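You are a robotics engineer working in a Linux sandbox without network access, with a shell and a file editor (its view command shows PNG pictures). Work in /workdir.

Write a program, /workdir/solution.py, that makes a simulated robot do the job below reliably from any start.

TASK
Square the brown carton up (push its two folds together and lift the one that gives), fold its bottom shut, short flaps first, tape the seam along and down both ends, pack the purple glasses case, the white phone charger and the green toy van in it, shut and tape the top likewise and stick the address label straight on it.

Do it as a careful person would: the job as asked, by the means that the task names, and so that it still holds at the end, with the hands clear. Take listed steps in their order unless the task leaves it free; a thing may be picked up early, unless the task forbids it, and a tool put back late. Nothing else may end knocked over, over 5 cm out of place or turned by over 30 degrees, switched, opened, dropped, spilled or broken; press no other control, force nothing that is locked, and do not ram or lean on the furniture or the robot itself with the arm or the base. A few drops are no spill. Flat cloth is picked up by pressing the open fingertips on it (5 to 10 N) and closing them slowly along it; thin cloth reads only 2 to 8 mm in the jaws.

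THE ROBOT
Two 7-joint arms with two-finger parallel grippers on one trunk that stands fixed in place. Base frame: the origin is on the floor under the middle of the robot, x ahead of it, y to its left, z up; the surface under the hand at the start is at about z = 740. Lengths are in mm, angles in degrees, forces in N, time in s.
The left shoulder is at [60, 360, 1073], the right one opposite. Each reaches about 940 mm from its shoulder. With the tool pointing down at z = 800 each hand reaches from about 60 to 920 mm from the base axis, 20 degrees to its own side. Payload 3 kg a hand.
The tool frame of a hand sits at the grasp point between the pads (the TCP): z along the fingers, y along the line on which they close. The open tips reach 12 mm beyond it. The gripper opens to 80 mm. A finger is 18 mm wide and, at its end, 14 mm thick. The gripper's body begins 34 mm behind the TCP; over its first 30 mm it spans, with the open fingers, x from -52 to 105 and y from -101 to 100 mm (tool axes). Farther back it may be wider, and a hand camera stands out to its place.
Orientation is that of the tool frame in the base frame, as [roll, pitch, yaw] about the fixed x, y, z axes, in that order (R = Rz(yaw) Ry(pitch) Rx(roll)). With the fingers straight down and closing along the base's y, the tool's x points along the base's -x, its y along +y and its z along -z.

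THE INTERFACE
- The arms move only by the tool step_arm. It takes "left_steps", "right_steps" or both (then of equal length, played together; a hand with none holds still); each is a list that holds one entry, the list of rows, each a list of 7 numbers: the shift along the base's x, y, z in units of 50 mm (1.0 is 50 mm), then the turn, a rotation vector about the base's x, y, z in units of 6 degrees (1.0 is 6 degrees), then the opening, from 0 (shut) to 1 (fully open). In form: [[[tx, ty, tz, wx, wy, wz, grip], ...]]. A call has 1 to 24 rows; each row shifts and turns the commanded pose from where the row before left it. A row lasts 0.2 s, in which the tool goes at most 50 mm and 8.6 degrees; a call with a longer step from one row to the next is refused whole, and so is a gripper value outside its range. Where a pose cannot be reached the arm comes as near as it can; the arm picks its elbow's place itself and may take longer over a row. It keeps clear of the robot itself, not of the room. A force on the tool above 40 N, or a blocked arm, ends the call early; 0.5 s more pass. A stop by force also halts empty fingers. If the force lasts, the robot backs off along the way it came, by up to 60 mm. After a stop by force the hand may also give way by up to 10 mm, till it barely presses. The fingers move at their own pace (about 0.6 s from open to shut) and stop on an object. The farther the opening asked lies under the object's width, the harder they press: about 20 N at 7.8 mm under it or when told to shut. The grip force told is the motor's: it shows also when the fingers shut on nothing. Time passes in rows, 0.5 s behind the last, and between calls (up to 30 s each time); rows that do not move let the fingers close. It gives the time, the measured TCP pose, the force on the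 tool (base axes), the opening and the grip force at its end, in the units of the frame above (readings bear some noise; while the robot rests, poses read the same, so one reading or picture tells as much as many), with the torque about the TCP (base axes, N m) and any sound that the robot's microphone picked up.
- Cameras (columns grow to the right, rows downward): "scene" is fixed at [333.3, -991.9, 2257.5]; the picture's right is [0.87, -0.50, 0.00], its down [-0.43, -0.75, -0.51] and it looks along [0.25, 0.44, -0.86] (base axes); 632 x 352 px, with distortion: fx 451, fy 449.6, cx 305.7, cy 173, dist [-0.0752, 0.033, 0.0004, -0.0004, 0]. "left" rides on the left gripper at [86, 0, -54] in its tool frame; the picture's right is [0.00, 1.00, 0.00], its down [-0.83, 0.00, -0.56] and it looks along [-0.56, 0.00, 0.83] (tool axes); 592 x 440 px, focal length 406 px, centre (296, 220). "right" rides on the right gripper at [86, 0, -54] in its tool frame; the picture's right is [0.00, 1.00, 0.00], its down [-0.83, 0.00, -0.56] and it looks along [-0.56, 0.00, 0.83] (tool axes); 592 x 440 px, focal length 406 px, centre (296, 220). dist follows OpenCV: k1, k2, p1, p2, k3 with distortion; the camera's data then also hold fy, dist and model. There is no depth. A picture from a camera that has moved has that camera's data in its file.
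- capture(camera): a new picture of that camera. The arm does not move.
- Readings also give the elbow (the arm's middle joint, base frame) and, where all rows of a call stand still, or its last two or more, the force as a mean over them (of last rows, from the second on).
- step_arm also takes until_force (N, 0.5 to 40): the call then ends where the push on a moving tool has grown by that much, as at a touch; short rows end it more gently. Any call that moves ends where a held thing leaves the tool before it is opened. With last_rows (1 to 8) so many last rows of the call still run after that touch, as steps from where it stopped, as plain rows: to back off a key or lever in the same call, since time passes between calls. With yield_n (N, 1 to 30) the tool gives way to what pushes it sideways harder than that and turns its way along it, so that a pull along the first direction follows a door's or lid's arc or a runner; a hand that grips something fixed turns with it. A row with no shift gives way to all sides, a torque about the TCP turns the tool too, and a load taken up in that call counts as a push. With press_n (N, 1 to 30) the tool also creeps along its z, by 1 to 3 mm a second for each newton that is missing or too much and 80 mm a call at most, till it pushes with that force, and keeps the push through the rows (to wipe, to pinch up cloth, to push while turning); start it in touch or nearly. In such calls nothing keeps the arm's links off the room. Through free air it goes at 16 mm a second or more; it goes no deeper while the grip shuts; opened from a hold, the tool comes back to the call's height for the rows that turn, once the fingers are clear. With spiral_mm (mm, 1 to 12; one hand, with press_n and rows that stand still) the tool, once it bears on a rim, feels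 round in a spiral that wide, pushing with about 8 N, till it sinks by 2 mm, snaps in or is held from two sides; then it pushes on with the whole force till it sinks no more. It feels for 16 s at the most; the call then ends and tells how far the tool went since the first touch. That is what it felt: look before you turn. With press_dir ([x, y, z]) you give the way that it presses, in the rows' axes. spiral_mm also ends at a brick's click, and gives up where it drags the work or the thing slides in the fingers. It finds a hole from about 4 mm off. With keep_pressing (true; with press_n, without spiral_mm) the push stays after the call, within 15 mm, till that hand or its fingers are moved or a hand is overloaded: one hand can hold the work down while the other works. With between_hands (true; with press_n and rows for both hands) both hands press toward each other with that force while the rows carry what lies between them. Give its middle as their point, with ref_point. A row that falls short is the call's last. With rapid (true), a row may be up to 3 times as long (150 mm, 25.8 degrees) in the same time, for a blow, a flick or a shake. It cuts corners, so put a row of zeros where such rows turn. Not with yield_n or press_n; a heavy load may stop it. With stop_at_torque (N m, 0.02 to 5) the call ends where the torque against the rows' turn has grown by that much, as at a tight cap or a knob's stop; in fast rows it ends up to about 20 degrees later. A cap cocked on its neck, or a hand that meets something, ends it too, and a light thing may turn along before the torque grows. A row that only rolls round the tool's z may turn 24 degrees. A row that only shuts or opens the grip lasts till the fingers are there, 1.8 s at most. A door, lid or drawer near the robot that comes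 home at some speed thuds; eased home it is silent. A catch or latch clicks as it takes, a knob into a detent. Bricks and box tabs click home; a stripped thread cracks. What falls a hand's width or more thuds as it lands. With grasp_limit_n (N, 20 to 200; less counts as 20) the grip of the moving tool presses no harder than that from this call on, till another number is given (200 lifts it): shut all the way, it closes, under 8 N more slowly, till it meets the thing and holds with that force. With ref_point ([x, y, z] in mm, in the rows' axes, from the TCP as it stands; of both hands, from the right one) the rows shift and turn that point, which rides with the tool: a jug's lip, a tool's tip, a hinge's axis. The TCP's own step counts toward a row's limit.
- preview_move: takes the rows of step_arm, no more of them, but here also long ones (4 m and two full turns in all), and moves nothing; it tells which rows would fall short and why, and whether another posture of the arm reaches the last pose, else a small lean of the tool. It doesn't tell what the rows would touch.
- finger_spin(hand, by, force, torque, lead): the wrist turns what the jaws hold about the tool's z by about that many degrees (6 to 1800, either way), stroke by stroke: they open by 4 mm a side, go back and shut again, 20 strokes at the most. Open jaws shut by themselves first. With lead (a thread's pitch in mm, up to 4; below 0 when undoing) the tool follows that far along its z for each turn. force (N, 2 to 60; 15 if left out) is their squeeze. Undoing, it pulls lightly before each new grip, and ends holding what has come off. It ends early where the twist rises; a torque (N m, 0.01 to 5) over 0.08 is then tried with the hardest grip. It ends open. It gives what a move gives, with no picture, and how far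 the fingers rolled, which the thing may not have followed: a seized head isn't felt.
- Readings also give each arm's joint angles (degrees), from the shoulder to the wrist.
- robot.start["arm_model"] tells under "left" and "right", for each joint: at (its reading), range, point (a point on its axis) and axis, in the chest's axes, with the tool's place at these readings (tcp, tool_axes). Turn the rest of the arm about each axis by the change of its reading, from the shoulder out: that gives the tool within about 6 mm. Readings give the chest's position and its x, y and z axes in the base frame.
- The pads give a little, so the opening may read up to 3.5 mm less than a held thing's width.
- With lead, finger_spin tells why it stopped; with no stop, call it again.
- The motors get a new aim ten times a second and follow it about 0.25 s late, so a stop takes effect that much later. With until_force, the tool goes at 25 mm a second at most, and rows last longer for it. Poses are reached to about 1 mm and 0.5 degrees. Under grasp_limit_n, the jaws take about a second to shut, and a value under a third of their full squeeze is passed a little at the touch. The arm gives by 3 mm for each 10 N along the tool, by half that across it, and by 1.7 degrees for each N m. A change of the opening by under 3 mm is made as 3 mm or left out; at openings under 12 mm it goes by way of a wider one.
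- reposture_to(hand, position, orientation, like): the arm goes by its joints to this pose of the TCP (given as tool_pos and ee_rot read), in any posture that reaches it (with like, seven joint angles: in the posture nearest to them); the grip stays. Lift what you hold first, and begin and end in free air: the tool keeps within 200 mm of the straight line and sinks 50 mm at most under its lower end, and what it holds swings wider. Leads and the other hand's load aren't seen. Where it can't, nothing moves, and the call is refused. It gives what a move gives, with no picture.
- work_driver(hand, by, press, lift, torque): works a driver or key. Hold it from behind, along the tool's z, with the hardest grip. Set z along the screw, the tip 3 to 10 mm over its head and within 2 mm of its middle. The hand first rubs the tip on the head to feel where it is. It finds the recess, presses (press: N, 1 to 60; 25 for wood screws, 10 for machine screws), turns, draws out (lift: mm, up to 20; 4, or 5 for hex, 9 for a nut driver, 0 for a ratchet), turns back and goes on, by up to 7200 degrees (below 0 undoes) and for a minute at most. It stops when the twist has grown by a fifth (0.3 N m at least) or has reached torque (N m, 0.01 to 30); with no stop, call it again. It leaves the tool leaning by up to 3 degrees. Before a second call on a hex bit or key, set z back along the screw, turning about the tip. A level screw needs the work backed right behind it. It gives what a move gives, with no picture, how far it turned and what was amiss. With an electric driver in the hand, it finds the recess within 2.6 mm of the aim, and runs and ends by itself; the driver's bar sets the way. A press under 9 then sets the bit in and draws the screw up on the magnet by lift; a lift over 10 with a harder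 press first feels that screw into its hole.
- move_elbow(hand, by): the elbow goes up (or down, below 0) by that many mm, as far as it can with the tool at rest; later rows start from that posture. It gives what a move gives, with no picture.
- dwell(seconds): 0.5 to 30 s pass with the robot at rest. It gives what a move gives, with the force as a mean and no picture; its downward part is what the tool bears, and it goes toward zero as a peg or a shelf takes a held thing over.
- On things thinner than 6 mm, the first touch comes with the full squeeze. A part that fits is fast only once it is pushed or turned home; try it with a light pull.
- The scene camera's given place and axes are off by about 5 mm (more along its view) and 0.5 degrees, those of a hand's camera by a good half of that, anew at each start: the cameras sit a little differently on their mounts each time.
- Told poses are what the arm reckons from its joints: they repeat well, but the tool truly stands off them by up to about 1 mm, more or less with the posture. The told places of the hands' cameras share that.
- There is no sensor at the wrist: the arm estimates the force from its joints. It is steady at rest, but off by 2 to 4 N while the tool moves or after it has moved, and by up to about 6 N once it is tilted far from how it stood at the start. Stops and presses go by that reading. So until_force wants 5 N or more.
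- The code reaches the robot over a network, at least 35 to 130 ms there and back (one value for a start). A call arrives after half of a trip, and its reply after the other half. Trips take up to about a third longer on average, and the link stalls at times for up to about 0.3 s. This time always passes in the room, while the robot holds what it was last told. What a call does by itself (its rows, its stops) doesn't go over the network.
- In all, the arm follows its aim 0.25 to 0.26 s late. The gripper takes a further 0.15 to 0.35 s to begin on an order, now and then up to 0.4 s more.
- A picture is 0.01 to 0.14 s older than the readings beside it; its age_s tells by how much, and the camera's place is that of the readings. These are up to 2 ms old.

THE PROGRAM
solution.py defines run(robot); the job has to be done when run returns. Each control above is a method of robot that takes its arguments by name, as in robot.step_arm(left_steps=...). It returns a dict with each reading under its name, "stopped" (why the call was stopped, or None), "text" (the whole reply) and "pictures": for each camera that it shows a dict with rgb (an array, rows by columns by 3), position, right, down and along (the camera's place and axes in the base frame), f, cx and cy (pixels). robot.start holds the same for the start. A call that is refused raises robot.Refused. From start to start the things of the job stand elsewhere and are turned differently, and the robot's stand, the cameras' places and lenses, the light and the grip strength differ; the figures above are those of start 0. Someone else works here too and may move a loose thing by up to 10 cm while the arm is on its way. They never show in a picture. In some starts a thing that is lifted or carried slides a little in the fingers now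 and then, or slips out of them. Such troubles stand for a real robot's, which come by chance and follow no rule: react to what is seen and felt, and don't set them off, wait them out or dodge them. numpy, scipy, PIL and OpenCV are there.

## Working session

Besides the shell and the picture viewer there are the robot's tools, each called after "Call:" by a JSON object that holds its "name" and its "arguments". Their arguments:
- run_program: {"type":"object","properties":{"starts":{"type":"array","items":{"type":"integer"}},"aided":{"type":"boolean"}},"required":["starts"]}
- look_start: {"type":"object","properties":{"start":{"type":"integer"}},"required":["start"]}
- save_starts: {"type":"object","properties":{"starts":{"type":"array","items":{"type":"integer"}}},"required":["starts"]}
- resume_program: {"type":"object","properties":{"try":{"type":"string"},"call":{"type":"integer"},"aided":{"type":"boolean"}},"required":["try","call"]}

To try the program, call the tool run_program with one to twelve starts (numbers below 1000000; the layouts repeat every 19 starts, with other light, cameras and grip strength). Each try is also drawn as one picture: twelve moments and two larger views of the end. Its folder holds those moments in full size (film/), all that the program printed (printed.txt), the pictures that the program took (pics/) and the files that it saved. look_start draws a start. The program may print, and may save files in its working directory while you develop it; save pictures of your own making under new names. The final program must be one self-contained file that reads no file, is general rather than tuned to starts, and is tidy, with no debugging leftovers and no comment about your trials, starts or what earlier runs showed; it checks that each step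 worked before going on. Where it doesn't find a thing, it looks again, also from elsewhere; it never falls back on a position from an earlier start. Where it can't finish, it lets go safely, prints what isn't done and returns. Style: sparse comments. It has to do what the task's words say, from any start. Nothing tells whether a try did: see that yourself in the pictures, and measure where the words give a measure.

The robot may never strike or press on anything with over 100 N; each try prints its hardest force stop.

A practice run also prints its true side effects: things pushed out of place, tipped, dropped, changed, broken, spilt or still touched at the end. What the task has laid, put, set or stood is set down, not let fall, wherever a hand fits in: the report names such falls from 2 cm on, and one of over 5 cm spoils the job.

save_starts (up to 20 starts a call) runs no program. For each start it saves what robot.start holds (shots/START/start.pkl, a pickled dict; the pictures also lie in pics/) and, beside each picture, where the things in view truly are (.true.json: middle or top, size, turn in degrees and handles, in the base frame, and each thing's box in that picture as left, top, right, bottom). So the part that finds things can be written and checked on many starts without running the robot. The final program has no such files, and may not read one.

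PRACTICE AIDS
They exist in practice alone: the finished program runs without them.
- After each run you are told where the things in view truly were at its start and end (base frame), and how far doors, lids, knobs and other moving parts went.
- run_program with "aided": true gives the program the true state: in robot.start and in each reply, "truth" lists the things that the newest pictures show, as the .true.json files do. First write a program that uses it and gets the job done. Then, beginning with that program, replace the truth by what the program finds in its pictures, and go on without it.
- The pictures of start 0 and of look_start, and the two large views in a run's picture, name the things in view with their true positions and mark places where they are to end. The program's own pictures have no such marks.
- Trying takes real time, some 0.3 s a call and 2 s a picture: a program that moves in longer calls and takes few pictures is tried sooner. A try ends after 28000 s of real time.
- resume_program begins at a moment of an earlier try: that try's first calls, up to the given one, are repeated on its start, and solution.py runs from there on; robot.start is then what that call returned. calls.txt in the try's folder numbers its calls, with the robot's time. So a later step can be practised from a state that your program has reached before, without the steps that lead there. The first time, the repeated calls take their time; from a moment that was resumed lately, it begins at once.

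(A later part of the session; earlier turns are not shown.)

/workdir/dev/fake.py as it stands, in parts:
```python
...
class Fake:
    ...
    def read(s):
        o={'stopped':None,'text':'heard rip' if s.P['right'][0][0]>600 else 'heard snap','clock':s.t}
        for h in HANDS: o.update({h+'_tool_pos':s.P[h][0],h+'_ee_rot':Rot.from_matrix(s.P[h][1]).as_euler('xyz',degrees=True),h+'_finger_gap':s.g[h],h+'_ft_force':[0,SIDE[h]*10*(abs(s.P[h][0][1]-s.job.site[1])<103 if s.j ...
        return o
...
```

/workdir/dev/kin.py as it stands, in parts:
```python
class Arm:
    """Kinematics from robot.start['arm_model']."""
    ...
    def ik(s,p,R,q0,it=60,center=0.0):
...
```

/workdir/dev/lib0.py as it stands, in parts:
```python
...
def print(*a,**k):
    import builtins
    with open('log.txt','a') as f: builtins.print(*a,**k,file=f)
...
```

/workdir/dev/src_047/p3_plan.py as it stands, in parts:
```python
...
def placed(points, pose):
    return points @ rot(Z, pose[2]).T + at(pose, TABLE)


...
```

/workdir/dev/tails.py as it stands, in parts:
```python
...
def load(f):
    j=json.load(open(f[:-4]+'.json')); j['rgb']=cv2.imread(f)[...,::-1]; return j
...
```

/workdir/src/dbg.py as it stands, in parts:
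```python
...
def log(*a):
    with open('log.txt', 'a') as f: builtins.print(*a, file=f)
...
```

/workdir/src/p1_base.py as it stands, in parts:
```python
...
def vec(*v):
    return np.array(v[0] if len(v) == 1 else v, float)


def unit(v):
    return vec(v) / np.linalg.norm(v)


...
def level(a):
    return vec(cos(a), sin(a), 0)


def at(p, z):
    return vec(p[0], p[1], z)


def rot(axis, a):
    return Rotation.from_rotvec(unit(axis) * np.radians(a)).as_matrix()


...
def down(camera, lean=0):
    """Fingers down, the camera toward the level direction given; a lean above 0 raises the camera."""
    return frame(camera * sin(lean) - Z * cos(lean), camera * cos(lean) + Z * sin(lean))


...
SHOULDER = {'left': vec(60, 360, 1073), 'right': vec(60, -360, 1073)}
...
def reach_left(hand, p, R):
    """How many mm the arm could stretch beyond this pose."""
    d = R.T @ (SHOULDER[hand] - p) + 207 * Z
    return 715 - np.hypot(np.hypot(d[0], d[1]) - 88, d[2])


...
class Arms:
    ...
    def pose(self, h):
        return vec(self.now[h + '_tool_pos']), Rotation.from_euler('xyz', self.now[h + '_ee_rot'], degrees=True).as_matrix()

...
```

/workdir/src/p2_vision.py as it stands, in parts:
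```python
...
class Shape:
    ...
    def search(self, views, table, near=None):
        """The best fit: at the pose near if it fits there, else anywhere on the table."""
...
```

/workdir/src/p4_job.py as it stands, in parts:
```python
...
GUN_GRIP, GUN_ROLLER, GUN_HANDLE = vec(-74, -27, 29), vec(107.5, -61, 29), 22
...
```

View /workdir/pics/m.png

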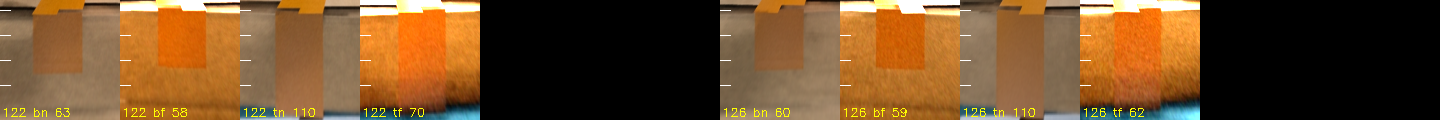

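```bash
cd /workdir; dev/lg 048_start115 tape_bottom | head -48; python3 dev/ev.py 048_start115 | head -30; python3 - <<'E'
import glob,json,re
for d in sorted(glob.glob('runs/04[78]*')):
    L=open(d+'/log.txt').read()
    m=re.search(r'see tape gun (\S+) \[(.*?)\]',L); s=re.findall(r'site \[(.*?)\] edge (\d+)',L)
    g=re.findall(r' R \S+ F\S+ g2[12]\.\d/(\d+)',L)
    print(d[5:],m[2],s[-1] if s else None,g[:1])
E
cat dev/guns.json | head -c 1500
```

```text
# 048_start115
== tape_bottom
117 t242 look_from:43 L 622,18,1167 F0,0,0 g80.1/0 R 621,-284,1167 F1,0,0 g80.1/0 |bbf53 fbf48 @651,-131,927 bf0 
   see carton 0.96 [ 651.6 -132.5   -0.1   59.6   51.8] true |bbf53 fbf48 @651,-131,927 bf0 0.1s
120 t245 tape:469 L 571,-133,1027 F1,1,2 g80.1/0 R 621,-414,1167 F0,-1,0 g80.1/0 |bbf53 fbf48 @651,-131,927 bf0 
121 t248 tape:470 L 572,-133,940 F1,0,14 g79.2/0 | @651,-131,927 bf0 
122 t249 tape:471 L 572,-133,940 F0,0,15 g79.2/0 | @651,-131,927 bf0 
123 t249 tape:471 L 572,-133,940 F0,0,15 g79.2/0 | @651,-131,927 bf0 
124 t252 look_from:43 R 777,-675,934 F0,-1,0 g80.1/0 | @651,-131,927 bf0 
   see tape gun 0.91 [ 862.3 -596.1   32.2] true ([841.0, -620.0, 769.0], 33.0, 0) 0.0s
126 t254 take_gun:440 R 805,-663,828 F0,1,0 g50.1/0 | @651,-131,927 bf0 
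127 t257 take:113 R 813,-658,768 F0,0,1 g50.1/0 | @651,-131,927 bf0 
128 t260 take:114 R 814,-659,768 F-1,-1,2 g21.9/40 | @651,-131,927 bf0 
129 t263 take:118 R 794,-671,896 F1,-1,-4 g21.9/40 | @651,-132,927 bf0 
   gun 80 0.373
131 t267 tape:477 R 745,-516,976 F0,-2,0 g0.0/29 |bbf86 fbf85 @651,-132,927 bf0 stopped in row 15 (right hand): the held thing left the tool; the commanded pose is now the measured one
FAILED stopped in row 15 (right hand): the held thing left the tool; the commanded pose is now the measured one
135 t270 release:135 R 721,-561,1000 F0,0,1 g24.9/0 |bbf86 fbf85 @651,-132,927 bf0 
136 t271 let_go:790 R 710,-557,1099 F0,-1,0 g24.9/0 |bbf86 fbf84 @651,-132,927 bf0 
137 t274 let_go:793 R 536,-490,1176 F1,-1,0 g24.9/0 |bbf85 fbf84 @651,-132,927 bf0 
138 t276 release:135 L 572,-132,1000 F-1,0,0 g80.1/0 |bbf53 fbf53 @651,-132,927 bf0 
139 t278 let_go:790 L 571,-133,1096 F1,0,1 g80.1/0 |bbf53 fbf53 @651,-132,927 bf0 
140 t279 let_go:793 L 536,170,1176 F0,0,1 g80.1/0 |bbf53 fbf53 @651,-132,927 bf0 
141 t283 look_from:43 L 621,18,1167 F0,1,0 g80.1/0 R 622,-282,1168 F0,-1,-1 g80.1/0 |bbf53 fbf53 @651,-132,927 bf0 
   see carton 0.93 [ 651.6 -133.2   -0.1   59.6   56.6] true |bbf53 fbf53 @651,-132,927 bf0 0.1s
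144 t286 tape:469 L 570,-133,1027 F1,0,1 g80.1/0 R 622,-412,1168 F2,0,-2 g80.1/0 |bbf53 fbf53 @651,-132,927 bf0 
145 t289 tape:470 L 571,-133,940 F0,1,12 g79.5/0 | @651,-132,927 bf0 
146 t290 tape:471 L 571,-134,940 F-1,2,14 g79.5/0 | @651,-133,927 bf0 
147 t291 tape:471 L 571,-134,940 F-1,3,16 g79.5/0 | @651,-133,927 bf0 
148 t294 look_from:43 R 781,-679,934 F0,0,0 g80.1/0 | @651,-133,927 bf0 
   see tape gun 0.84 [ 787.3 -471.7 -150.2] true | @651,-133,927 bf0 0.1s
150 t299 look_from:43 R 838,-428,1000 F1,-1,-1 g80.1/0 | @651,-133,927 bf0 
151 t301 look_from:43 R 847,-406,939 F1,0,0 g80.1/0 | @651,-133,927 bf0 
   see tape gun 0.88 [ 792.7 -462.2  -25.2] true ([753.0, -458.0, 769.0], -25.0, 0) 0.1s
153 t307 look_from:43 R 743,-440,1000 F1,1,0 g80.1/0 | @651,-133,927 bf0 
154 t310 look_from:43 R 706,-451,939 F1,-1,0 g80.1/0 | @651,-133,927 bf0 
   see tape gun 0.91 [ 785.  -463.5  -25.6] true ([753.0, -458.0, 769.0], -25.0, 0) 0.0s
156 t311 take_gun:440 R 708,-456,829 F1,0,-1 g50.1/0 | @651,-133,927 bf0 
157 t314 take:113 R 707,-457,768 F0,-2,0 g50.1/0 | @651,-133,927 bf0 
158 t317 take:114 R 708,-456,769 F-2,0,5 g21.9/40 | @651,-133,927 bf0 
159 t319 take:118 R 708,-456,898 F0,0,-5 g21.9/40 | @651,-133,927 bf0 
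   gun 82 0.270
161 t324 tape:477 R 848,-132,1055 F-1,0,-4 g21.9/40 | @651,-133,927 bf0 
   gun 81 0.271
163 t325 tape:485 R 847,-134,1052 F0,-2,-3 g21.9/40 | @651,-134,927 bf0 
164 t328 tape:486 R 835,-135,1080 F5,-1,-4 g21.9/40 |ftf3 @651,-134,927 bf0 heard: rip
165 t331 tape:492 R 820,-134,1122 F-1,-2,-5 g21.9/40 |ftf3 @651,-134,927 bf0 heard: rip
166 t334 tape:493 R 774,-133,1125 F1,0,2 g21.9/40 | @651,-133,927 bf0 heard: rip
048_start115 20:van(729,80,-132)->(716,-15,-136,0) 131:651,-132,927 bf0 stopped in row 15 (right hand): the held thing left the tool; the command 131:FAILED stopped in row 15 (right hand): the held thing left the tool; the commanded pose is 151:gun(841,-620,33)->(753,-458,-25,0) 188:gun(753,-458,-25)->(824,-618,32,0) 244:van(716,-15,-136)->(590,200,-90,0) 271:case(601,-3,-114)->(649,350,0,0)
047_start114  801.4 -613.    -7.7 (' 640. -130.    0.', '529') []
047_start117  781.6 -583.2    9.8 (' 640. -130.    0.', '531') []
047_start121  787.6 -630.4   -0.3 (' 640. -130.    0.', '538') []
047_start127  798.9 -571.4   11.6 (' 640. -130.    0.', '536') []
047_start128  914.6 -480.4    5.4 (' 671. -130.    0.', '583') []
047_start131  780.6 -677.7    9.8 (' 640. -205.    0.', '536') []
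048_start115  858.7 -590.8   32.6 (' 648. -130.    0.', '523') ['40']
048_start116  830.8 -556.8    6.8 (' 648. -130.    0.', '531') ['23']
048_start118  886.4 -611.5  119.2 (' 648. -130.    0.', '533') ['33']
048_start119  782.5 -579.3    9.8 (' 648. -130.    0.', '537') ['22']
048_start120  783.6 -678.7   10.5 (' 648.  -204.4    0. ', '535') ['24']
048_start122  776.8 -610.7    6.6 (' 648.  -169.4    0. ', '535') ['35']
048_start124  840.1 -588.5   -6.1 (' 648. -130.    0.', '527') []
048_start125  847.6 -482.8   10.5 (' 648. -130.    0.', '535') ['43']
048_start126  844.7 -548.5   27.3 (' 648.  -174.9    0. ', '533') ['35']
048_start130  796.9 -637.4   -1.1 (' 648. -130.    0.', '532') ['23']
048_start136  779.3 -580.2   10.  (' 648. -130.    0.', '529') ['42']
048_start147  912.7 -477.9    5.2 (' 648. -130.    0.', '552') ['35']
{"7": [754.0, -643.0, 0.0], "3": [749.0, -596.0, 10.0], "16": [762.0, -644.0, -1.0], "0": [768.0, -618.0, -8.0], "13": [766.0, -590.0, 11.0], "14": [884.0, -493.0, 5.0]}
```

```bash
cd /workdir; grep -h 'see tape gun' runs/048_start118/log.txt | head -4; cat > dev/t_gunreach.py <<'E'
import sys,glob,re,json
exec(''.join(open(f'/workdir/src/{p}.py').read() for p in ['p1_base','p2_vision','p3_plan','p4_job']))
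seen={}
for f in sorted(glob.glob('/workdir/runs/0[3-4]*/v00[0-9]r.json'))+sorted(glob.glob('/workdir/shots/*/pics/*.true.json')):
    try:
        j=json.load(open(f)); T=j.get('truth') or {t['name']:t for t in j.get('things',[])}
        t=T.get('red tape gun')
    except Exception as e: continue
    if t:
        n=int(re.search(r'(?:start|shots/)(\d+)',f)[1]); seen.setdefault(n,(t['centre'],t['yaw']))
for n,(c,yaw) in sorted(seen.items(),key=lambda k:(k[0]%19,k[0])):
    hub=vec(c)+rot(Z,yaw)@vec(32,8,0); pose=vec(hub[0],hub[1],yaw)
    out=[]
    for lean in (0,5):
        R=down(level(yaw+180),lean); out.append(reach_left('right',placed(GUN_GRIP,pose),R))
    R=down(level(yaw+180),0)
    print(n%19,n,pose.round(),np.round(out),'rear',round(reach_left('right',placed(GUN_GRIP-90*X,pose),R)))
E
python3 dev/t_gunreach.py; ls shots | head -30 | tr '\n' ' '
```

```text
   see tape gun 0.95 [ 886.4 -611.5  119.2] true |  0.1s
   see tape gun 0.00 [ 892.5 -612.7  121.3] true ([860.0, -627.0, 769.0], 10.0, 0) 0.2s
   see tape gun 0.94 [ 885.2 -611.8  117.7] true | @649,-136,927 bf0 0.0s
   see tape gun 0.96 [ 892.5 -612.5   10.1] true ([860.0, -627.0, 769.0], 10.0, 0) 0.2s
0 0 [ 801. -615.   -8.] [79. 62.] rear 164
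9 9 [ 779. -583.   10.] [94. 79.] rear 167
17 17 [ 779. -683.   10.] [51. 38.] rear 118
0 1 10 11 12 13 14 15 16 17 18 2 3 4 5 6 7 8 9 
```

```bash
cd /workdir; dev/lg 048_start118 tape_bottom | sed -n 8,60p; cat shots/4/pics/*right.true.json | head -c 900; ls shots/4/pics
```

```text
78 t177 tape:471 L 572,-134,941 F-3,1,16 g78.8/0 | @649,-135,927 bf0 
79 t182 look_from:43 R 779,-628,935 F1,0,1 g80.0/0 | @649,-136,927 bf0 
   see tape gun 0.00 [ 892.5 -612.7  121.3] true ([860.0, -627.0, 769.0], 10.0, 0) 0.2s
81 t187 look_from:43 R 535,-431,1177 F0,1,2 g80.0/0 | @649,-136,927 bf0 
   see tape gun 0.94 [ 885.2 -611.8  117.7] true | @649,-136,927 bf0 0.0s
83 t192 look_from:43 R 778,-632,936 F1,0,0 g80.0/0 | @649,-135,927 bf0 
   see tape gun 0.96 [ 892.5 -612.5   10.1] true ([860.0, -627.0, 769.0], 10.0, 0) 0.2s
85 t197 look_from:43 R 784,-659,936 F0,0,1 g80.0/0 | @649,-135,927 bf0 
   see tape gun 0.93 [ 889.  -612.3    9.8] true ([860.0, -627.0, 769.0], 10.0, 0) 0.0s
87 t198 take_gun:440 R 809,-653,829 F-1,1,-1 g50.0/0 | @649,-135,927 bf0 
88 t201 take:113 R 819,-651,770 F0,0,0 g50.0/0 | @649,-135,927 bf0 
89 t204 take:114 R 819,-652,771 F-1,1,1 g22.0/33 | @649,-135,927 bf0 
90 t206 take:118 R 797,-656,898 F1,1,-4 g22.0/33 | @649,-135,927 bf0 
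   gun 69 0.351
92 t212 tape:477 R 846,-208,1073 F0,0,-4 g22.0/33 | @649,-136,927 bf0 
93 t213 tape:477 R 844,-137,1057 F1,1,-5 g22.0/33 | @649,-135,927 bf0 
   gun 70 0.347
95 t214 tape:485 R 843,-137,1053 F2,1,-5 g22.0/34 | @649,-135,927 bf0 
96 t216 tape:486 R 831,-139,1082 F5,0,-7 g22.0/33 | @649,-135,927 bf0 heard: rip
97 t219 tape:492 R 815,-138,1123 F0,0,-4 g22.0/32 | @649,-135,927 bf0 heard: rip
98 t222 tape:493 R 769,-137,1130 F4,0,9 g22.0/33 | @649,-135,927 bf0 
99 t224 tape:494 R 726,-136,1130 F3,2,13 g22.0/34 | @649,-135,927 bf0 heard: rip
100 t229 tape:497 L 651,-69,947 F-1,1,-1 g80.0/0 | @649,-135,927 bf0 
101 t231 tape:499 L 652,-70,944 F-4,0,13 g80.0/0 | @649,-135,927 bf0 
102 t231 tape:500 L 652,-70,944 F-4,0,15 g80.0/0 | @649,-135,927 bf0 
103 t232 tape:500 L 652,-70,944 F-5,0,19 g80.0/0 | @649,-135,927 bf0 
104 t238 tape:501 R 547,-134,1082 F0,2,2 g22.0/33 | @649,-136,927 bf0 heard: rip
105 t240 tape:501 R 513,-134,1062 F1,1,1 g22.0/33 | @649,-136,927 bf0 heard: rip
106 t243 tape:502 R 394,-133,1062 F2,2,0 g22.0/33 | @649,-136,927 bf0 heard: rip, rip
107 t248 tape:503 R 374,-112,1020 F1,0,2 g22.4/33 | @649,-136,927 bf0 
108 t252 tape:503 R 373,-112,1009 F2,2,3 g23.2/33 | @649,-136,927 bf0 
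109 t254 tape:505 R 369,-120,985 F0,2,5 g25.6/33 | @649,-136,927 bf0 heard: rip
110 t257 tape:508 R 389,-131,1027 F2,2,4 g27.6/33 | @649,-136,927 bf0 
111 t259 tape:508 R 422,-132,1051 F-2,1,9 g29.6/32 | @649,-136,927 bf0 heard: rip
112 t260 tape:508 R 435,-132,1059 F0,0,10 g30.4/32 | @649,-136,927 bf0 heard: rip
113 t261 tape:508 R 447,-133,1066 F2,2,11 g31.6/33 | @649,-136,927 bf0 
114 t262 tape:508 R 458,-133,1070 F0,0,12 g32.4/33 | @649,-136,927 bf0 
FAILED the tape was not cut
118 t265 release:135 R 452,-192,1075 F2,1,-4 g57.6/1 | @649,-136,927 bf0 
119 t266 let_go:790 R 452,-193,1100 F0,1,-3 g57.6/0 | @649,-136,927 bf0 
120 t269 let_go:793 R 536,-490,1175 F1,2,2 g57.6/0 | @649,-135,927 bf0 heard: snap, thud, thud, thud
121 t271 release:135 L 652,-27,976 F-1,0,-1 g80.0/0 | @649,-129,927 bf-1 
122 t272 let_go:790 L 652,-27,1090 F-2,1,-3 g80.0/0 | @649,-129,927 bf-1 
123 t275 let_go:793 L 536,170,1177 F-1,0,0 g80.0/0 | @649,-129,927 bf-1 
124 t280 look_from:43 L 620,15,1168 F0,0,1 g80.0/0 R 620,-286,1169 F0,-1,2 g79.6/0 | @649,-129,927 bf-1 
   see carton 0.94 [ 649.9 -131.1   -0.1   79.5   87.4] true | @649,-129,927 bf-1 0.2s
127 t283 tape:469 L 570,-131,1027 F0,2,0 g80.0/0 R 620,-416,1169 F-1,1,1 g79.6/0 | @649,-129,927 bf-1 
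128 t286 tape:470 L 569,-132,942 F-4,0,12 g80.0/0 | @649,-130,927 bf-1 
129 t286 tape:471 L 569,-133,942 F-5,0,16 g80.0/0 | @649,-130,927 bf-1 
130 t287 tape:471 L 569,-133,942 F-5,0,16 g80.0/0 | @649,-130,927 bf-1 
131 t291 look_from:43 R 781,-658,936 F2,1,0 g79.6/0 | @649,-130,927 bf-1 
   see tape gun 0.00 [ 897.9 -616.7    7.8] true | @649,-130,927 bf-1 0.0s
133 t294 look_from:43 R 535,-431,1177 F0,-1,0 g79.6/0 | @649,-130,927 bf-1 
{"time_s": 0.0, "things": [{"name": "brown carton", "centre": [668.0, -214.0, 742.0], "size": [240.0, 101.0, 4.0], "yaw": -89.0, "tilt": 0, "foot_top_z": [740.0, 743.0], "box": [360, 188, 549, 199]}, {"name": "purple glasses case", "centre": [645.0, 13.0, 758.0], "size": [150.0, 54.0, 36.0], "yaw": 10.0, "tilt": 0, "foot_top_z": [740.0, 776.0]}, {"name": "brown carton inside", "top": [624.0, -215.0, 828.0], "size": [228.0, 158.0], "yaw": -89.0}, {"name": "white phone charger", "centre": [663.0, 119.0, 754.0], "size": [46.0, 68.0, 28.0], "yaw": -102.0, "tilt": 0, "foot_top_z": [740.0, 768.0]}, {"name": "green toy van", "centre": [670.0, 193.0, 759.0], "size": [84.0, 39.0, 38.0], "yaw": -166.0, "tilt": 0, "foot_top_z": [740.0, 778.0]}, {"name": "address label", "centre": [815.0, 106.0, 815.0], "size": [76.0, 114.0, 0.0], "yaw": -102.0, "tilt": 0, "foot_top_z": [814.0, 816.0]}, {"name": "br000_left.json
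000_left.png
000_left.true.json
000_right.json
000_right.png
000_right.true.json
000_scene.json
000_scene.png
000_scene.true.json
```

```bash
cd /workdir; python3 dev/mm.py 3 0.75 '048_start118/v003r' '048_start118/v080r' '048_start118/v091r'; cat dev/mm.py | head -20; python3 - <<'E'
import json,glob
for n in range(19):
    for f in glob.glob(f'/workdir/shots/{n}/pics/*.true.json'):
        t=[x for x in json.load(open(f))['things'] if x['name']=='red tape gun']
        if t: print(n,t[0]['centre'],t[0]['yaw']); break
E
```

```text
3 (1332, 330)
import sys,glob,os
from PIL import Image,ImageDraw
# usage: mm.py cols scale glob...
os.path.exists("/workdir/pics/m.png") and os.remove("/workdir/pics/m.png")
cols=int(sys.argv[1]); sc=float(sys.argv[2]); fs=[]
for n in sys.argv[3:]: fs+=sorted(glob.glob(f'/workdir/runs/{n}.png'))
ims=[Image.open(f).convert('RGB') for f in fs]
w=int(max(i.width for i in ims)*sc); h=int(max(i.height for i in ims)*sc)
M=Image.new('RGB',(w*cols,h*((len(ims)+cols-1)//cols)))
for j,(f,im) in enumerate(zip(fs,ims)):
    im=im.resize((int(im.width*sc),int(im.height*sc)),Image.LANCZOS); ImageDraw.Draw(im).text((3,3),f[14:-4].replace('start',''),fill=(255,255,0))
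    M.paste(im,(w*(j%cols),h*(j//cols)))
M.save('/workdir/pics/m.png'); print(len(ims),M.size)
0 [768.0, -618.0, 769.0] -8.0
9 [749.0, -596.0, 769.0] 10.0
17 [749.0, -696.0, 769.0] 10.0
```

View /workdir/pics/m.png

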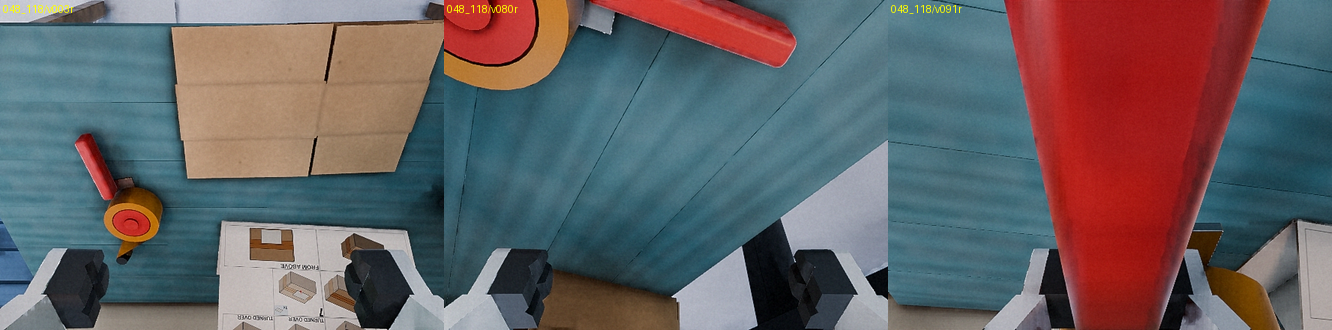

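```bash
cd /workdir; cat dev/kin.py; cat dev/fake.py | head -120; cat dev/fk.sh
```

```text
class Arm:
    """Kinematics from robot.start['arm_model']."""
    def __init__(s,start,h):
        m=start['arm_model'][h]
        C=A(start['chest axes']).T; c=A(start['chest position'])
        s.at=A(m['at']); s.lo,s.hi=A(m['range']).T
        s.pt=A(m['point'])@C.T+c; s.ax=np.array([unit(a) for a in A(m['axis'])@C.T])
        s.tcp=C@A(m['tcp'])+c; s.R0=Rot.from_matrix(C@A(m['tool_axes']).T).as_matrix()
    def fk(s,q,full=False):
        R=np.eye(3); t=np.zeros(3); P=[]; W=[]
        Rs=Rot.from_rotvec(s.ax*np.radians(q-s.at)[:,None]).as_matrix()
        for p,a,Ri in zip(s.pt,s.ax,Rs):
            P.append(R@p+t); W.append(R@a)
            t=t+R@(p-Ri@p); R=R@Ri
        p=R@s.tcp+t; R=R@s.R0
        return (p,R,np.array(P),np.array(W)) if full else (p,R)
    def ik(s,p,R,q0,it=60,center=0.0):
        q=A(q0).copy()
        for i in range(it):
            pp,RR,P,W=s.fk(q,True)
            e=np.r_[(p-pp)/300,Rot.from_matrix(R@RR.T).as_rotvec()]
            err=np.linalg.norm(e)
            if err<1e-3 and (center==0 or i>it//2): break
            J=np.vstack([np.cross(W,pp-P).T/300,W.T])
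            free=np.ones(7)
            for _ in range(3):
                Jf=J*free; Ji=Jf.T@np.linalg.inv(Jf@Jf.T+1e-3*np.eye(6))
                dq=np.degrees(Ji@(e*min(1,.4/max(err,1e-9))))
                if center and i<it*.7:
                    u=(q-(s.lo+s.hi)/2)/((s.hi-s.lo)/2)
                    dq+=(np.eye(7)-Ji@Jf)@(-center*u**5*free)
                bad=((q+dq<s.lo)|(q+dq>s.hi))&(free>0)
                if not bad.any(): break
                free[bad]=0
            q=np.clip(q+dq,s.lo,s.hi)
        return q,err*300
    def margin(s,q): return np.minimum(q-s.lo,s.hi-q).min()
import sys,pickle,json,glob,time,traceback
from scipy.spatial import cKDTree
for f in('p1_base','p2_vision','p3_plan','p4_job'): exec(compile(open(f'/workdir/src/{f}.py').read(),f,'exec'))
log=lambda *a:0
A=vec; Rot=Rotation
exec(open('/workdir/dev/kin.py').read())
exec(open('/workdir/dev/lay.py').read().split("if __name__")[0])
exec('NAMES'+open('/workdir/dev/t_vis.py').read().split("NAMES",1)[1].split("def err")[0])
np.set_printoptions(precision=0,suppress=True,linewidth=200)
S9=things(9); GUNS={7:None}
class Fake:
    class Refused(Exception): pass
    def __init__(s,n,ik):
        s.start=pickle.load(open(f'/workdir/shots/{n}/start.pkl','rb')); s.arm={h:Arm(s.start,h) for h in HANDS}; s.ik=ik
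        s.q={h:s.arm[h].at for h in HANDS}; s.t=0; s.calls=0; s.pics=0; s.g={h:80 for h in HANDS}; s.msg={}
        s.P={h:(vec(s.start[h+'_tool_pos']),Rot.from_euler('xyz',s.start[h+'_ee_rot'],degrees=True).as_matrix()) for h in HANDS}
    def note(s,kind,v,txt):
        fr=sys._getframe(2)
        while isinstance(fr.f_locals.get('self'),Arms): fr=fr.f_back
        k=(s.stage,f'{fr.f_code.co_name}:{fr.f_lineno}',kind)
        if k not in s.msg or v<s.msg[k][0]: s.msg[k]=(v,txt)
    def reposture_to(s,hand,position,orientation,like):
        s.P[hand]=vec(position),Rot.from_euler('xyz',orientation,degrees=True).as_matrix(); s.q[hand]=s.arm[hand].ik(*s.P[hand],like)[0]; return s.read()
    def step_arm(s,**k):
        s.calls+=1; rows={h:k[h+'_steps'][0] for h in HANDS if h+'_steps' in k}; n=len(list(rows.values())[0]); assert all(len(r)==n for r in rows.values()) and n<=24
        s.t+=.6
        for i in range(n):
            dt=.2
            for h,r in rows.items():
                r=vec(r[i]); assert np.linalg.norm(r[:3])<=1 and np.linalg.norm(r[3:6])<=1.43
                if 'until_force' in k: dt=max(dt,np.linalg.norm(r[:3])*2)
                p,R=s.P[h]; p=p+50*r[:3]; R=Rot.from_rotvec(np.radians(6*r[3:6])).as_matrix()@R; s.P[h]=p,R; s.g[h]=80*r[6]
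                if s.ik:
                    s.q[h],e=s.arm[h].ik(p,R,s.q[h],it=10,center=6)
                    if e>2: s.q[h],e=s.arm[h].ik(p,R,s.q[h],it=30)
                    if e>2: s.note(h+' ik',-e,f'{p} q{s.q[h]}')
                rl=reach_left(h,p,R)
                if rl>500: s.note(h+' inner',-rl,f'{p}')
                if rl<2.5: s.note(h+' reach',rl,f'{p}')
            H={h:hand_points(*s.P[h],s.g[h]) for h in HANDS}
            if np.linalg.norm(s.P['left'][0]-s.P['right'][0])<400:
                d=cKDTree(H['left']).query(H['right'])[0].min()
                if d<32: s.note('hands',d,f"{s.P['left'][0]} {s.P['right'][0]}")
            for h in rows:
                if H[h][:,2].min()<741: s.note(h+' table',H[h][:,2].min()-740,'')
                for name,q in s.job.others().items():
                    if name=='tape gun' and ('right' in s.job.loads or 'tape' in s.stage and h=='right'): continue
                    if h=='left' and ('pack' in s.stage or 'room' in s.stage) and name!='label' or name=='label' and 'label' in s.stage: continue
                    c=clearance(H[h],{name:q})
                    if c<6: s.note(h+' '+name,c,f'{s.P[h][0]}')
            s.t+=dt
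        return s.read()
    def read(s):
        o={'stopped':None,'text':'heard rip' if s.P['right'][0][0]>600 else 'heard snap','clock':s.t}
        for h in HANDS: o.update({h+'_tool_pos':s.P[h][0],h+'_ee_rot':Rot.from_matrix(s.P[h][1]).as_euler('xyz',degrees=True),h+'_finger_gap':s.g[h],h+'_ft_force':[0,SIDE[h]*10*(abs(s.P[h][0][1]-s.job.site[1])<103 if s.job.site is not None else 0),16]})
        return o
LEFT=json.load(open('/workdir/dev/left.json'))
GUNPOS=json.load(open('/workdir/dev/guns.json'))
def play(n,ik=True):
    T=things(n); r=Fake(n,ik); job=r.job=Job(r)
    if 'red tape gun' not in T and str(n) in GUNPOS: T['red tape gun']=dict(centre=GUNPOS[str(n)][:2]+[769],yaw=GUNPOS[str(n)][2])
    c=tpose(T,LYING)
    if 'red tape gun' not in T: T['red tape gun']=dict(centre=at(c,769)+vec(14+(c[2]+90)*-1,-326,0),yaw=5)
    edge=590 if n==14 else 541
    class V:
        def redness(s,p): return len(p)==12
        def held_gun(s): return 60,.3
        def table(s): return vec([edge,-800],[edge,LEFT[n]],[1200,-800],[1200,LEFT[n]])
    def view(h): r.pics+=1; return V()
    job.view=view; job.holds=lambda h,w:True
    def find(shape,views,among=()):
        if shape.name not in job.pose: job.pose[shape.name]=tpose(T,shape)
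        for it,e in zip(ITEMS,()):
            if shape is it.shape and job.arms.p('left')[2]>LOW_RIM+FLAP+85 and 'pack' in r.stage and abs(job.arms.p('left')[1]-job.site[1])<30: job.pose[shape.name]=job.site+vec(88*e,0,0)
        job.pose[shape.name]=job.pose[shape.name].copy(); return True
    job.find=find; out=[]
    for it,e in zip(ITEMS,(-1,1,0)):
        it.shape.fit=lambda v,q,e=e:(.8,job.site+vec(88*e,0,0)); it.shape.score=lambda v,q:0
    LABEL.score=lambda v,q:0; job.apart_from_its_like=lambda s,v:v
    for name,step in job.steps():
        r.stage=name; t0=r.t; before={k:v.copy() for k,v in job.pose.items()}
        try: step()
        except Trouble as why: print('  TROUBLE',name,why); break
        out.append(round(r.t-t0))
        if name=='make room': print('  parked',{k:v for k,v in job.pose.items() if not np.allclose(v,before[k])})
        if name=='open the carton': print('  carton',before['carton'],'->',job.pose['carton'],'site',job.site)
    print('  times',out,round(r.t),'calls',r.calls,'pics',r.pics)
    for k,(v,t) in r.msg.items(): print('  ',*k,'%.0f'%v,t)
for n in sys.argv[1:]:
    if n!='noik': print('layout',n); play(int(n),'noik' not in sys.argv)
cd /workdir; (python3 dev/fake.py noik 0 1 2 3 4 5 6 7 8 9 > /tmp/f1 &  python3 dev/fake.py noik 10 11 12 13 14 15 16 17 18 > /tmp/f2; wait); cat /tmp/f1 /tmp/f2 | grep -v -e " hands " -e "left table" -e " reach 2" -e times
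```

```bash
cd /workdir; cat > dev/t_tip.py <<'E'
import sys,pickle
for f in('p1_base','p2_vision','p3_plan','p4_job'): exec(open(f'/workdir/src/{f}.py').read())
A=vec; Rot=Rotation
exec(open('/workdir/dev/kin.py').read())
np.set_printoptions(precision=0,suppress=True,linewidth=200)
st=pickle.load(open('/workdir/shots/0/start.pkl','rb')); arm=Arm(st,'right'); print(arm.lo,arm.hi)
NOSE=vec(115,-61,0)
def wr(p,R,m):
    for _ in range(4):
        s=reach_left('right',p,R); p=p+unit(at(SHOULDER['right']-p,0))*max(0,m-s)
    return p
for pose in ([833,-560,6],[783,-679,10],[845,-551,27],[862,-596,33],[880,-480,5],[785,-463,-25]):
  pose=vec(pose)
  for lean in (0,5):
    back=level(pose[2]+180); p=placed(GUN_GRIP,pose); R=down(back,lean); nose=placed(NOSE,pose)
    q=vec(-33,66,22,60,-24,57,-36); print(pose,lean,'reach %.0f'%reach_left('right',p,R))
    for pitch in range(0,61,5):
        T=rot(np.cross(back,Z),pitch); g=nose+T@(p-nose); w=wr(g,T@R,15)
        q,e=arm.ik(w,T@R,q,it=20,center=6)
        if pitch in(0,40,50,60): print('  ',pitch,w,'nose',nose+w-g,q,'%.1f'%e)
E
python3 dev/t_tip.py
```

```text
[-164.  -99. -164.    6. -164.  -33. -209.] [164.  99. 164. 174. 164. 179. 119.]
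[ 833. -560.    6.] 0 reach 55
   0 [ 762. -595.  769.] nose [ 954. -609.  740.] [-32.  60.  19.  73. -22.  50. -14.] 0.0
   40 [ 678. -544.  884.] nose [ 807. -565.  740.] [-18.  60.  11.  53. -20. 107. -14.] 0.0
   50 [ 647. -527.  903.] nose [ 749. -550.  740.] [-15.  59.   9.  53. -20. 117. -14.] 0.0
   60 [ 618. -511.  918.] nose [ 691. -537.  740.] [-13.  60.   7.  52. -21. 127. -15.] 0.0
[ 833. -560.    6.] 5 reach 40
   0 [ 762. -595.  769.] nose [ 954. -609.  740.] [-30.  63.  18.  67. -21.  58. -14.] 0.0
   40 [ 662. -539.  884.] nose [ 791. -560.  740.] [-17.  60.  10.  53. -20. 112. -15.] 0.0
   50 [ 631. -523.  903.] nose [ 734. -546.  740.] [-14.  60.   8.  52. -20. 122. -15.] 0.0
   60 [ 605. -507.  918.] nose [ 677. -534.  740.] [-12.  61.   6.  52. -21. 131. -15.] 0.0
[ 783. -679.   10.] 0 reach 49
   0 [ 715. -718.  769.] nose [ 907. -719.  740.] [-42.  61.  19.  71. -21.  51. -29.] 0.0
   40 [ 655. -648.  884.] nose [ 785. -660.  740.] [-23.  60.   8.  52. -25. 104. -26.] 0.0
   50 [ 631. -623.  903.] nose [ 734. -640.  740.] [-20.  60.   6.  52. -26. 114. -26.] 0.0
   60 [ 608. -600.  918.] nose [ 682. -621.  740.] [-16.  60.   4.  52. -28. 123. -26.] 0.0
[ 783. -679.   10.] 5 reach 36
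   0 [ 715. -718.  769.] nose [ 907. -719.  740.] [-39.  64.  17.  65. -22.  59. -28.] 0.0
   40 [ 641. -642.  884.] nose [ 771. -653.  740.] [-22.  60.   6.  52. -25. 108. -26.] 0.0
   50 [ 618. -617.  903.] nose [ 721. -634.  740.] [-18.  60.   4.  52. -27. 118. -26.] 0.0
   60 [ 597. -595.  918.] nose [ 671. -616.  740.] [-15.  61.   2.  52. -29. 127. -27.] 0.0
[ 845. -551.   27.] 0 reach 24
   0 [ 791. -609.  769.] nose [ 975. -553.  740.] [-31.  68.  21.  58. -23.  57. -37.] 0.0
   40 [ 707. -541.  884.] nose [ 835. -514.  740.] [-13.  60.   8.  52. -28. 102. -31.] 0.0
   50 [ 681. -519.  903.] nose [ 785. -504.  740.] [ -8.  60.   6.  52. -30. 112. -31.] 0.0
   60 [ 656. -498.  918.] nose [ 733. -497.  740.] [ -4.  61.   4.  51. -32. 121. -31.] 0.0
[ 845. -551.   27.] 5 reach 12
   0 [ 788. -608.  769.] nose [ 972. -552.  740.] [-28.  70.  19.  53. -24.  64. -36.] 0.0
   40 [ 693. -537.  884.] nose [ 821. -510.  740.] [-11.  61.   7.  52. -30. 106. -31.] 0.0
   50 [ 668. -516.  903.] nose [ 772. -501.  740.] [ -7.  61.   5.  52. -31. 116. -31.] 0.0
   60 [ 645. -496.  918.] nose [ 722. -494.  740.] [ -3.  62.   2.  51. -33. 125. -32.] 0.0
[ 862. -596.   33.] 0 reach -15
   0 [ 786. -648.  769.] nose [ 963. -573.  740.] [-33.  71.  22.  53. -24.  60. -46.] 0.0
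   40 [ 713. -574.  884.] nose [ 837. -534.  740.] [-14.  61.   7.  52. -32.  99. -38.] 0.0
   50 [ 691. -550.  903.] nose [ 793. -525.  740.] [ -9.  60.   4.  52. -34. 109. -37.] 0.0
   60 [ 670. -527.  918.] nose [ 746. -517.  740.] [ -4.  61.   2.  51. -37. 117. -37.] 0.0
[ 862. -596.   33.] 5 reach -25
   0 [ 777. -644.  769.] nose [ 954. -570.  740.] [-31.  70.  20.  53. -25.  64. -44.] 0.0
   40 [ 701. -570.  884.] nose [ 825. -530.  740.] [-12.  61.   6.  52. -33. 103. -37.] 0.0
   50 [ 680. -547.  903.] nose [ 781. -521.  740.] [ -7.  61.   3.  51. -36. 112. -37.] 0.0
   60 [ 659. -524.  918.] nose [ 736. -515.  740.] [ -3.  63.   1.  51. -38. 121. -38.] 0.0
[ 880. -480.    5.] 0 reach 32
   0 [ 809. -513.  769.] nose [1000. -531.  740.] [-23.  65.  19.  63. -21.  55.  -8.] 0.0
   40 [ 689. -475.  884.] nose [ 817. -497.  740.] [-14.  60.  12.  53. -17. 108.  -8.] 0.0
   50 [ 654. -463.  903.] nose [ 756. -488.  740.] [-12.  59.  11.  53. -16. 118.  -8.] 0.0
   60 [ 623. -453.  918.] nose [ 695. -481.  740.] [-10.  59.   9.  53. -16. 128.  -8.] 0.0
[ 880. -480.    5.] 5 reach 15
   0 [ 809. -513.  769.] nose [1000. -531.  740.] [-21.  70.  18.  53. -20.  65.  -9.] 0.0
   40 [ 671. -471.  884.] nose [ 800. -494.  740.] [-13.  60.  11.  53. -17. 113.  -8.] 0.0
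   50 [ 638. -460.  903.] nose [ 740. -486.  740.] [-11.  60.  10.  53. -16. 123.  -8.] 0.0
   60 [ 609. -450.  918.] nose [ 681. -478.  740.] [ -9.  61.   8.  53. -16. 132.  -9.] 0.0
[ 785. -463.  -25.] 0 reach 141
   0 [ 707. -456.  769.] nose [ 863. -567.  740.] [-22.  45.  15. 101. -18.  36.  28.] 0.0
   40 [ 689. -470.  884.] nose [ 789. -554.  740.] [-21.  60.  16.  53.  -3. 107.  17.] 0.0
   50 [ 653. -469.  903.] nose [ 729. -542.  740.] [-22.  59.  16.  53.  -1. 117.  17.] 0.0
   60 [ 620. -469.  918.] nose [ 668. -529.  740.] [-23.  60.  15.  53.   2. 126.  17.] 0.0
[ 785. -463.  -25.] 5 reach 125
   0 [ 707. -456.  769.] nose [ 863. -567.  740.] [-23.  47.  16.  96. -16.  44.  25.] 0.0
   40 [ 672. -467.  884.] nose [ 772. -551.  740.] [-22.  60.  16.  53.  -2. 111.  17.] 0.0
   50 [ 637. -466.  903.] nose [ 713. -539.  740.] [-23.  60.  16.  53.   1. 121.  17.] 0.0
   60 [ 606. -466.  918.] nose [ 654. -526.  740.] [-23.  61.  15.  53.   3. 130.  18.] 0.0
```

```bash
cd /workdir; dev/lg 048_start125 pack_charger,pack_van,pack_case | cut -c1-190 | head -75
```

```text
# 048_start125
== pack_charger
187 t388 look_from:43 L 589,216,898 F2,1,0 g79.8/0 |btf-45 ftf-45 @651,-130,746 bl-88 
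   see charger 0.94 [605.7 233.2 225.2] true ([611.0, 239.0, 754.0], -45.0, 0) 0.0s
189 t389 pick:150 L 590,216,821 F0,-1,1 g67.8/0 |btf-45 ftf-45 @651,-130,746 bl-88 
190 t392 take:113 L 606,232,766 F1,1,0 g67.8/0 |btf-45 ftf-45 @651,-130,746 bl-88 
191 t394 take:114 L 606,232,766 F1,1,0 g45.4/43 |btf-45 ftf-45 @651,-130,746 bl-88 
192 t396 take:118 L 591,217,817 F0,2,0 g45.4/43 |btf-45 ftf-45 @651,-130,746 bl-88 
193 t397 set_in:625 L 591,217,986 F1,1,0 g45.4/43 |btf-45 ftf-45 @652,-131,742 bf-1 
194 t398 look_from:43 R 623,-412,1166 F1,1,-1 g80.0/0 |btf-45 ftf-45 @651,-130,746 bl-88 
   see carton 0.96 [ 654.5 -129.3    0.7  -45.1  -45.6   -0.6    0.1] true |btf-45 ftf-45 @652,-131,843 tf-1 0.1s
196 t404 set_in:627 L 642,-66,986 F2,1,1 g45.4/43 |btf-45 ftf-45 @651,-130,746 bl-88 
197 t406 set_in:627 L 654,-137,986 F1,0,2 g45.4/43 |btf-45 ftf-45 @652,-131,742 bf-1 
198 t408 set_in:632 L 654,-137,815 F2,0,3 g45.4/43 |btf-45 ftf-45 @652,-131,742 bf-1 
199 t410 set_in:633 L 632,-137,793 F3,1,2 g45.4/43 |btf-45 ftf-45 @652,-131,742 bf-1 
200 t410 lower:104 L 632,-138,785 F2,0,1 g45.4/43 |btf-45 ftf-45 @652,-131,742 bf-1 
201 t412 lower:105 L 632,-138,775 F2,1,2 g45.4/43 |btf-45 ftf-45 @652,-131,742 bf-1 TOUCH
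202 t414 release:135 L 635,-129,794 F2,1,2 g68.4/0 |btf-45 ftf-45 @652,-131,742 bf-1 
203 t416 push_aside:641 L 668,-136,814 F2,2,2 g0.0/34 |btf-45 ftf-45 @652,-131,742 bf-1 
204 t418 push_aside:642 L 668,-136,775 F3,0,1 g0.0/33 |btf-44 ftf-45 @652,-130,742 bf-1 
205 t422 push_aside:643 L 653,-137,787 F1,0,3 g60.0/0 |btf-44 ftf-45 @652,-130,742 bf-1 
206 t423 look_in:649 L 654,-136,834 F1,2,2 g80.0/0 |btf-44 ftf-45 @652,-130,742 bf-1 
207 t425 look_from:43 L 654,-136,1014 F1,1,2 g80.0/0 |btf-44 ftf-45 @652,-130,742 bf-1 
   look_in True [ 563.5 -137.6   94.5] x-91 true [565.0, -148.0, 761.0]
== done pack_charger call 208 real 04:40:59 site [ 648. -130.    0.] edge 535
== pack_van
209 t429 look_from:43 L 740,256,903 F1,1,2 g80.0/0 |btf-44 ftf-45 @652,-130,746 bl-88 
   see toy van 0.97 [739.4 233.7 270.4] true ([740.0, 236.0, 759.0], -90.0, 0) 0.0s
211 t430 pick:150 L 739,256,826 F3,0,1 g60.0/0 |btf-44 ftf-45 @652,-130,746 bl-88 
212 t433 take:113 L 739,233,772 F1,1,1 g60.0/0 |btf-44 ftf-45 @652,-130,746 bl-88 
213 t435 take:114 L 739,233,772 F1,1,1 g34.8/43 |btf-44 ftf-45 @652,-130,746 bl-88 
214 t437 take:118 L 739,255,822 F2,0,1 g34.8/43 |btf-44 ftf-45 @652,-130,746 bl-88 
215 t438 set_in:625 L 738,255,984 F2,1,1 g34.8/43 |btf-44 ftf-45 @652,-130,843 tf-1 
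216 t439 look_from:43 R 625,-409,1165 F1,1,-2 g80.0/0 |btf-44 ftf-45 @652,-130,843 tf-1 
   see carton 0.94 [ 655.4 -128.1    0.8  -49.8  -46.6   -2.3    0.6] true |btf-44 ftf-45 @652,-130,843 tf-1 0.1s
218 t442 set_in:627 L 655,-136,984 F2,0,0 g34.8/44 |btf-44 ftf-45 @652,-130,742 bf-1 
219 t444 set_in:632 L 655,-135,816 F2,1,1 g34.8/43 |btf-44 ftf-45 @652,-130,742 bf-1 
220 t445 set_in:633 L 671,-135,794 F2,1,2 g34.8/43 |btf-44 ftf-45 @652,-130,742 bf-1 
221 t446 lower:104 L 671,-136,786 F1,2,1 g34.8/43 |btf-44 ftf-45 @652,-130,742 bf-1 
222 t447 lower:105 L 671,-136,778 F2,-1,2 g34.8/43 |btf-44 ftf-45 @653,-130,742 bf-1 TOUCH
223 t450 release:135 L 670,-126,798 F3,0,1 g59.8/0 |btf-44 ftf-45 @653,-130,742 bf-1 
224 t452 push_aside:641 L 635,-136,815 F3,1,0 g0.0/34 |btf-44 ftf-45 @653,-130,742 bf-1 
225 t453 push_aside:642 L 635,-136,783 F2,1,2 g0.0/33 |btf-44 ftf-45 @653,-130,742 bf-1 
226 t458 push_aside:643 L 656,-134,794 F0,2,1 g60.4/0 |btf-44 ftf-44 @674,-130,742 bf1 
227 t459 look_in:649 L 655,-135,835 F2,0,1 g80.0/0 |btf-44 ftf-44 @674,-130,742 bf1 
228 t461 look_from:43 L 656,-135,1015 F2,0,2 g80.0/0 |btf-44 ftf-44 @674,-130,742 bf1 
   look_in True [ 722.8 -130.9  272.7] x67 true [723.0, -130.0, 765.0]
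== done pack_van call 229 real 04:43:04 site [ 648. -130.    0.] edge 535
== pack_case
230 t465 look_from:43 L 674,354,900 F3,2,0 g80.0/0 |btf-44 ftf-44 @674,-130,843 tf1 
   see glasses case 0.88 [650.2 352.4 180. ] true ([649.0, 353.0, 758.0], 0.0, 0) 0.0s
232 t467 pick:150 L 667,352,824 F2,0,1 g75.0/0 |btf-44 ftf-44 @674,-130,843 tf1 
233 t470 take:113 L 643,353,769 F1,2,0 g75.0/0 |btf-44 ftf-44 @674,-130,843 tf1 
234 t472 take:114 L 643,353,769 F1,3,0 g54.0/43 |btf-44 ftf-44 @674,-130,843 tf1 
235 t473 take:118 L 665,353,819 F2,2,-3 g54.0/44 |btf-44 ftf-44 @674,-130,843 tf1 
236 t474 set_in:625 L 664,353,984 F2,3,-2 g54.0/43 |btf-44 ftf-44 @674,-130,843 tf1 
237 t476 look_from:43 R 625,-408,1165 F1,1,0 g80.0/0 |btf-44 ftf-44 @674,-130,843 tf1 
   see carton 0.90 [ 677.2 -127.4    1.9  -47.6  -46.8   -3.7   -0.3] true |btf-44 ftf-44 @674,-130,843 tf1 0.1s
239 t477 look_from:43 R 647,-408,1164 F0,0,0 g80.0/0 |btf-44 ftf-44 @674,-130,843 tf1 
   see carton 0.91 [ 677.4 -127.1    1.8  -47.4  -46.4   -2.9   -0.2] true |btf-44 ftf-44 @674,-130,843 tf1 0.1s
241 t480 set_in:627 L 679,-133,986 F2,0,1 g54.0/43 |btf-44 ftf-44 @674,-130,742 bf1 
242 t482 set_in:632 L 678,-133,813 F2,0,1 g54.0/42 |btf-44 ftf-44 @674,-130,742 bf1 
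243 t484 set_in:633 L 679,-134,810 F-8,5,30 g53.7/42 |btf-44 ftf-44 @674,-130,742 bf1 
244 t485 lower:104 L 681,-136,808 F1,2,5 g53.8/43 |btf-44 ftf-44 @674,-130,742 bf1 stopped in row 1 (left hand): the force on the tool passed its limit at 41 N (the readings are from after t
FAILED stopped in row 1 (left hand): the force on the tool passed its limit at 41 N (the readings are from after the stop); the commanded pose is now the measured one
248 t487 release:135 R 647,-402,1224 F0,1,-1 g80.0/0 |btf-44 ftf-44 @674,-130,742 bf1 
249 t488 let_go:790 R 647,-403,1224 F0,1,-1 g80.0/0 |btf-44 ftf-44 @674,-130,742 bf1 
250 t490 let_go:793 R 536,-490,1176 F0,1,0 g80.0/0 |btf-44 ftf-44 @674,-130,742 bf1 
251 t495 put_back:764 L 680,130,1059 F2,0,2 g54.0/44 |btf-44 ftf-44 @674,-130,843 tf1 
252 t499 put:128 L 665,353,820 F3,3,-2 g54.0/44 |btf-44 ftf-44 @674,-130,843 tf1 
253 t500 lower:104 L 643,352,778 F3,2,0 g54.0/43 |btf-44 ftf-44 @674,-130,843 tf1 
254 t501 lower:105 L 643,352,768 F2,1,-1 g54.0/42 |btf-44 ftf-44 @674,-130,843 tf1 TOUCH
255 t504 release:135 L 664,352,819 F3,2,-1 g75.0/0 |btf-44 ftf-44 @674,-130,843 tf1 
256 t506 release:135 L 688,352,874 F2,2,-1 g80.0/0 |btf-44 ftf-44 @674,-130,843 tf1 
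257 t508 let_go:790 L 688,352,1100 F3,3,0 g80.0/0 |btf-44 ftf-44 @674,-130,843 tf1 
```

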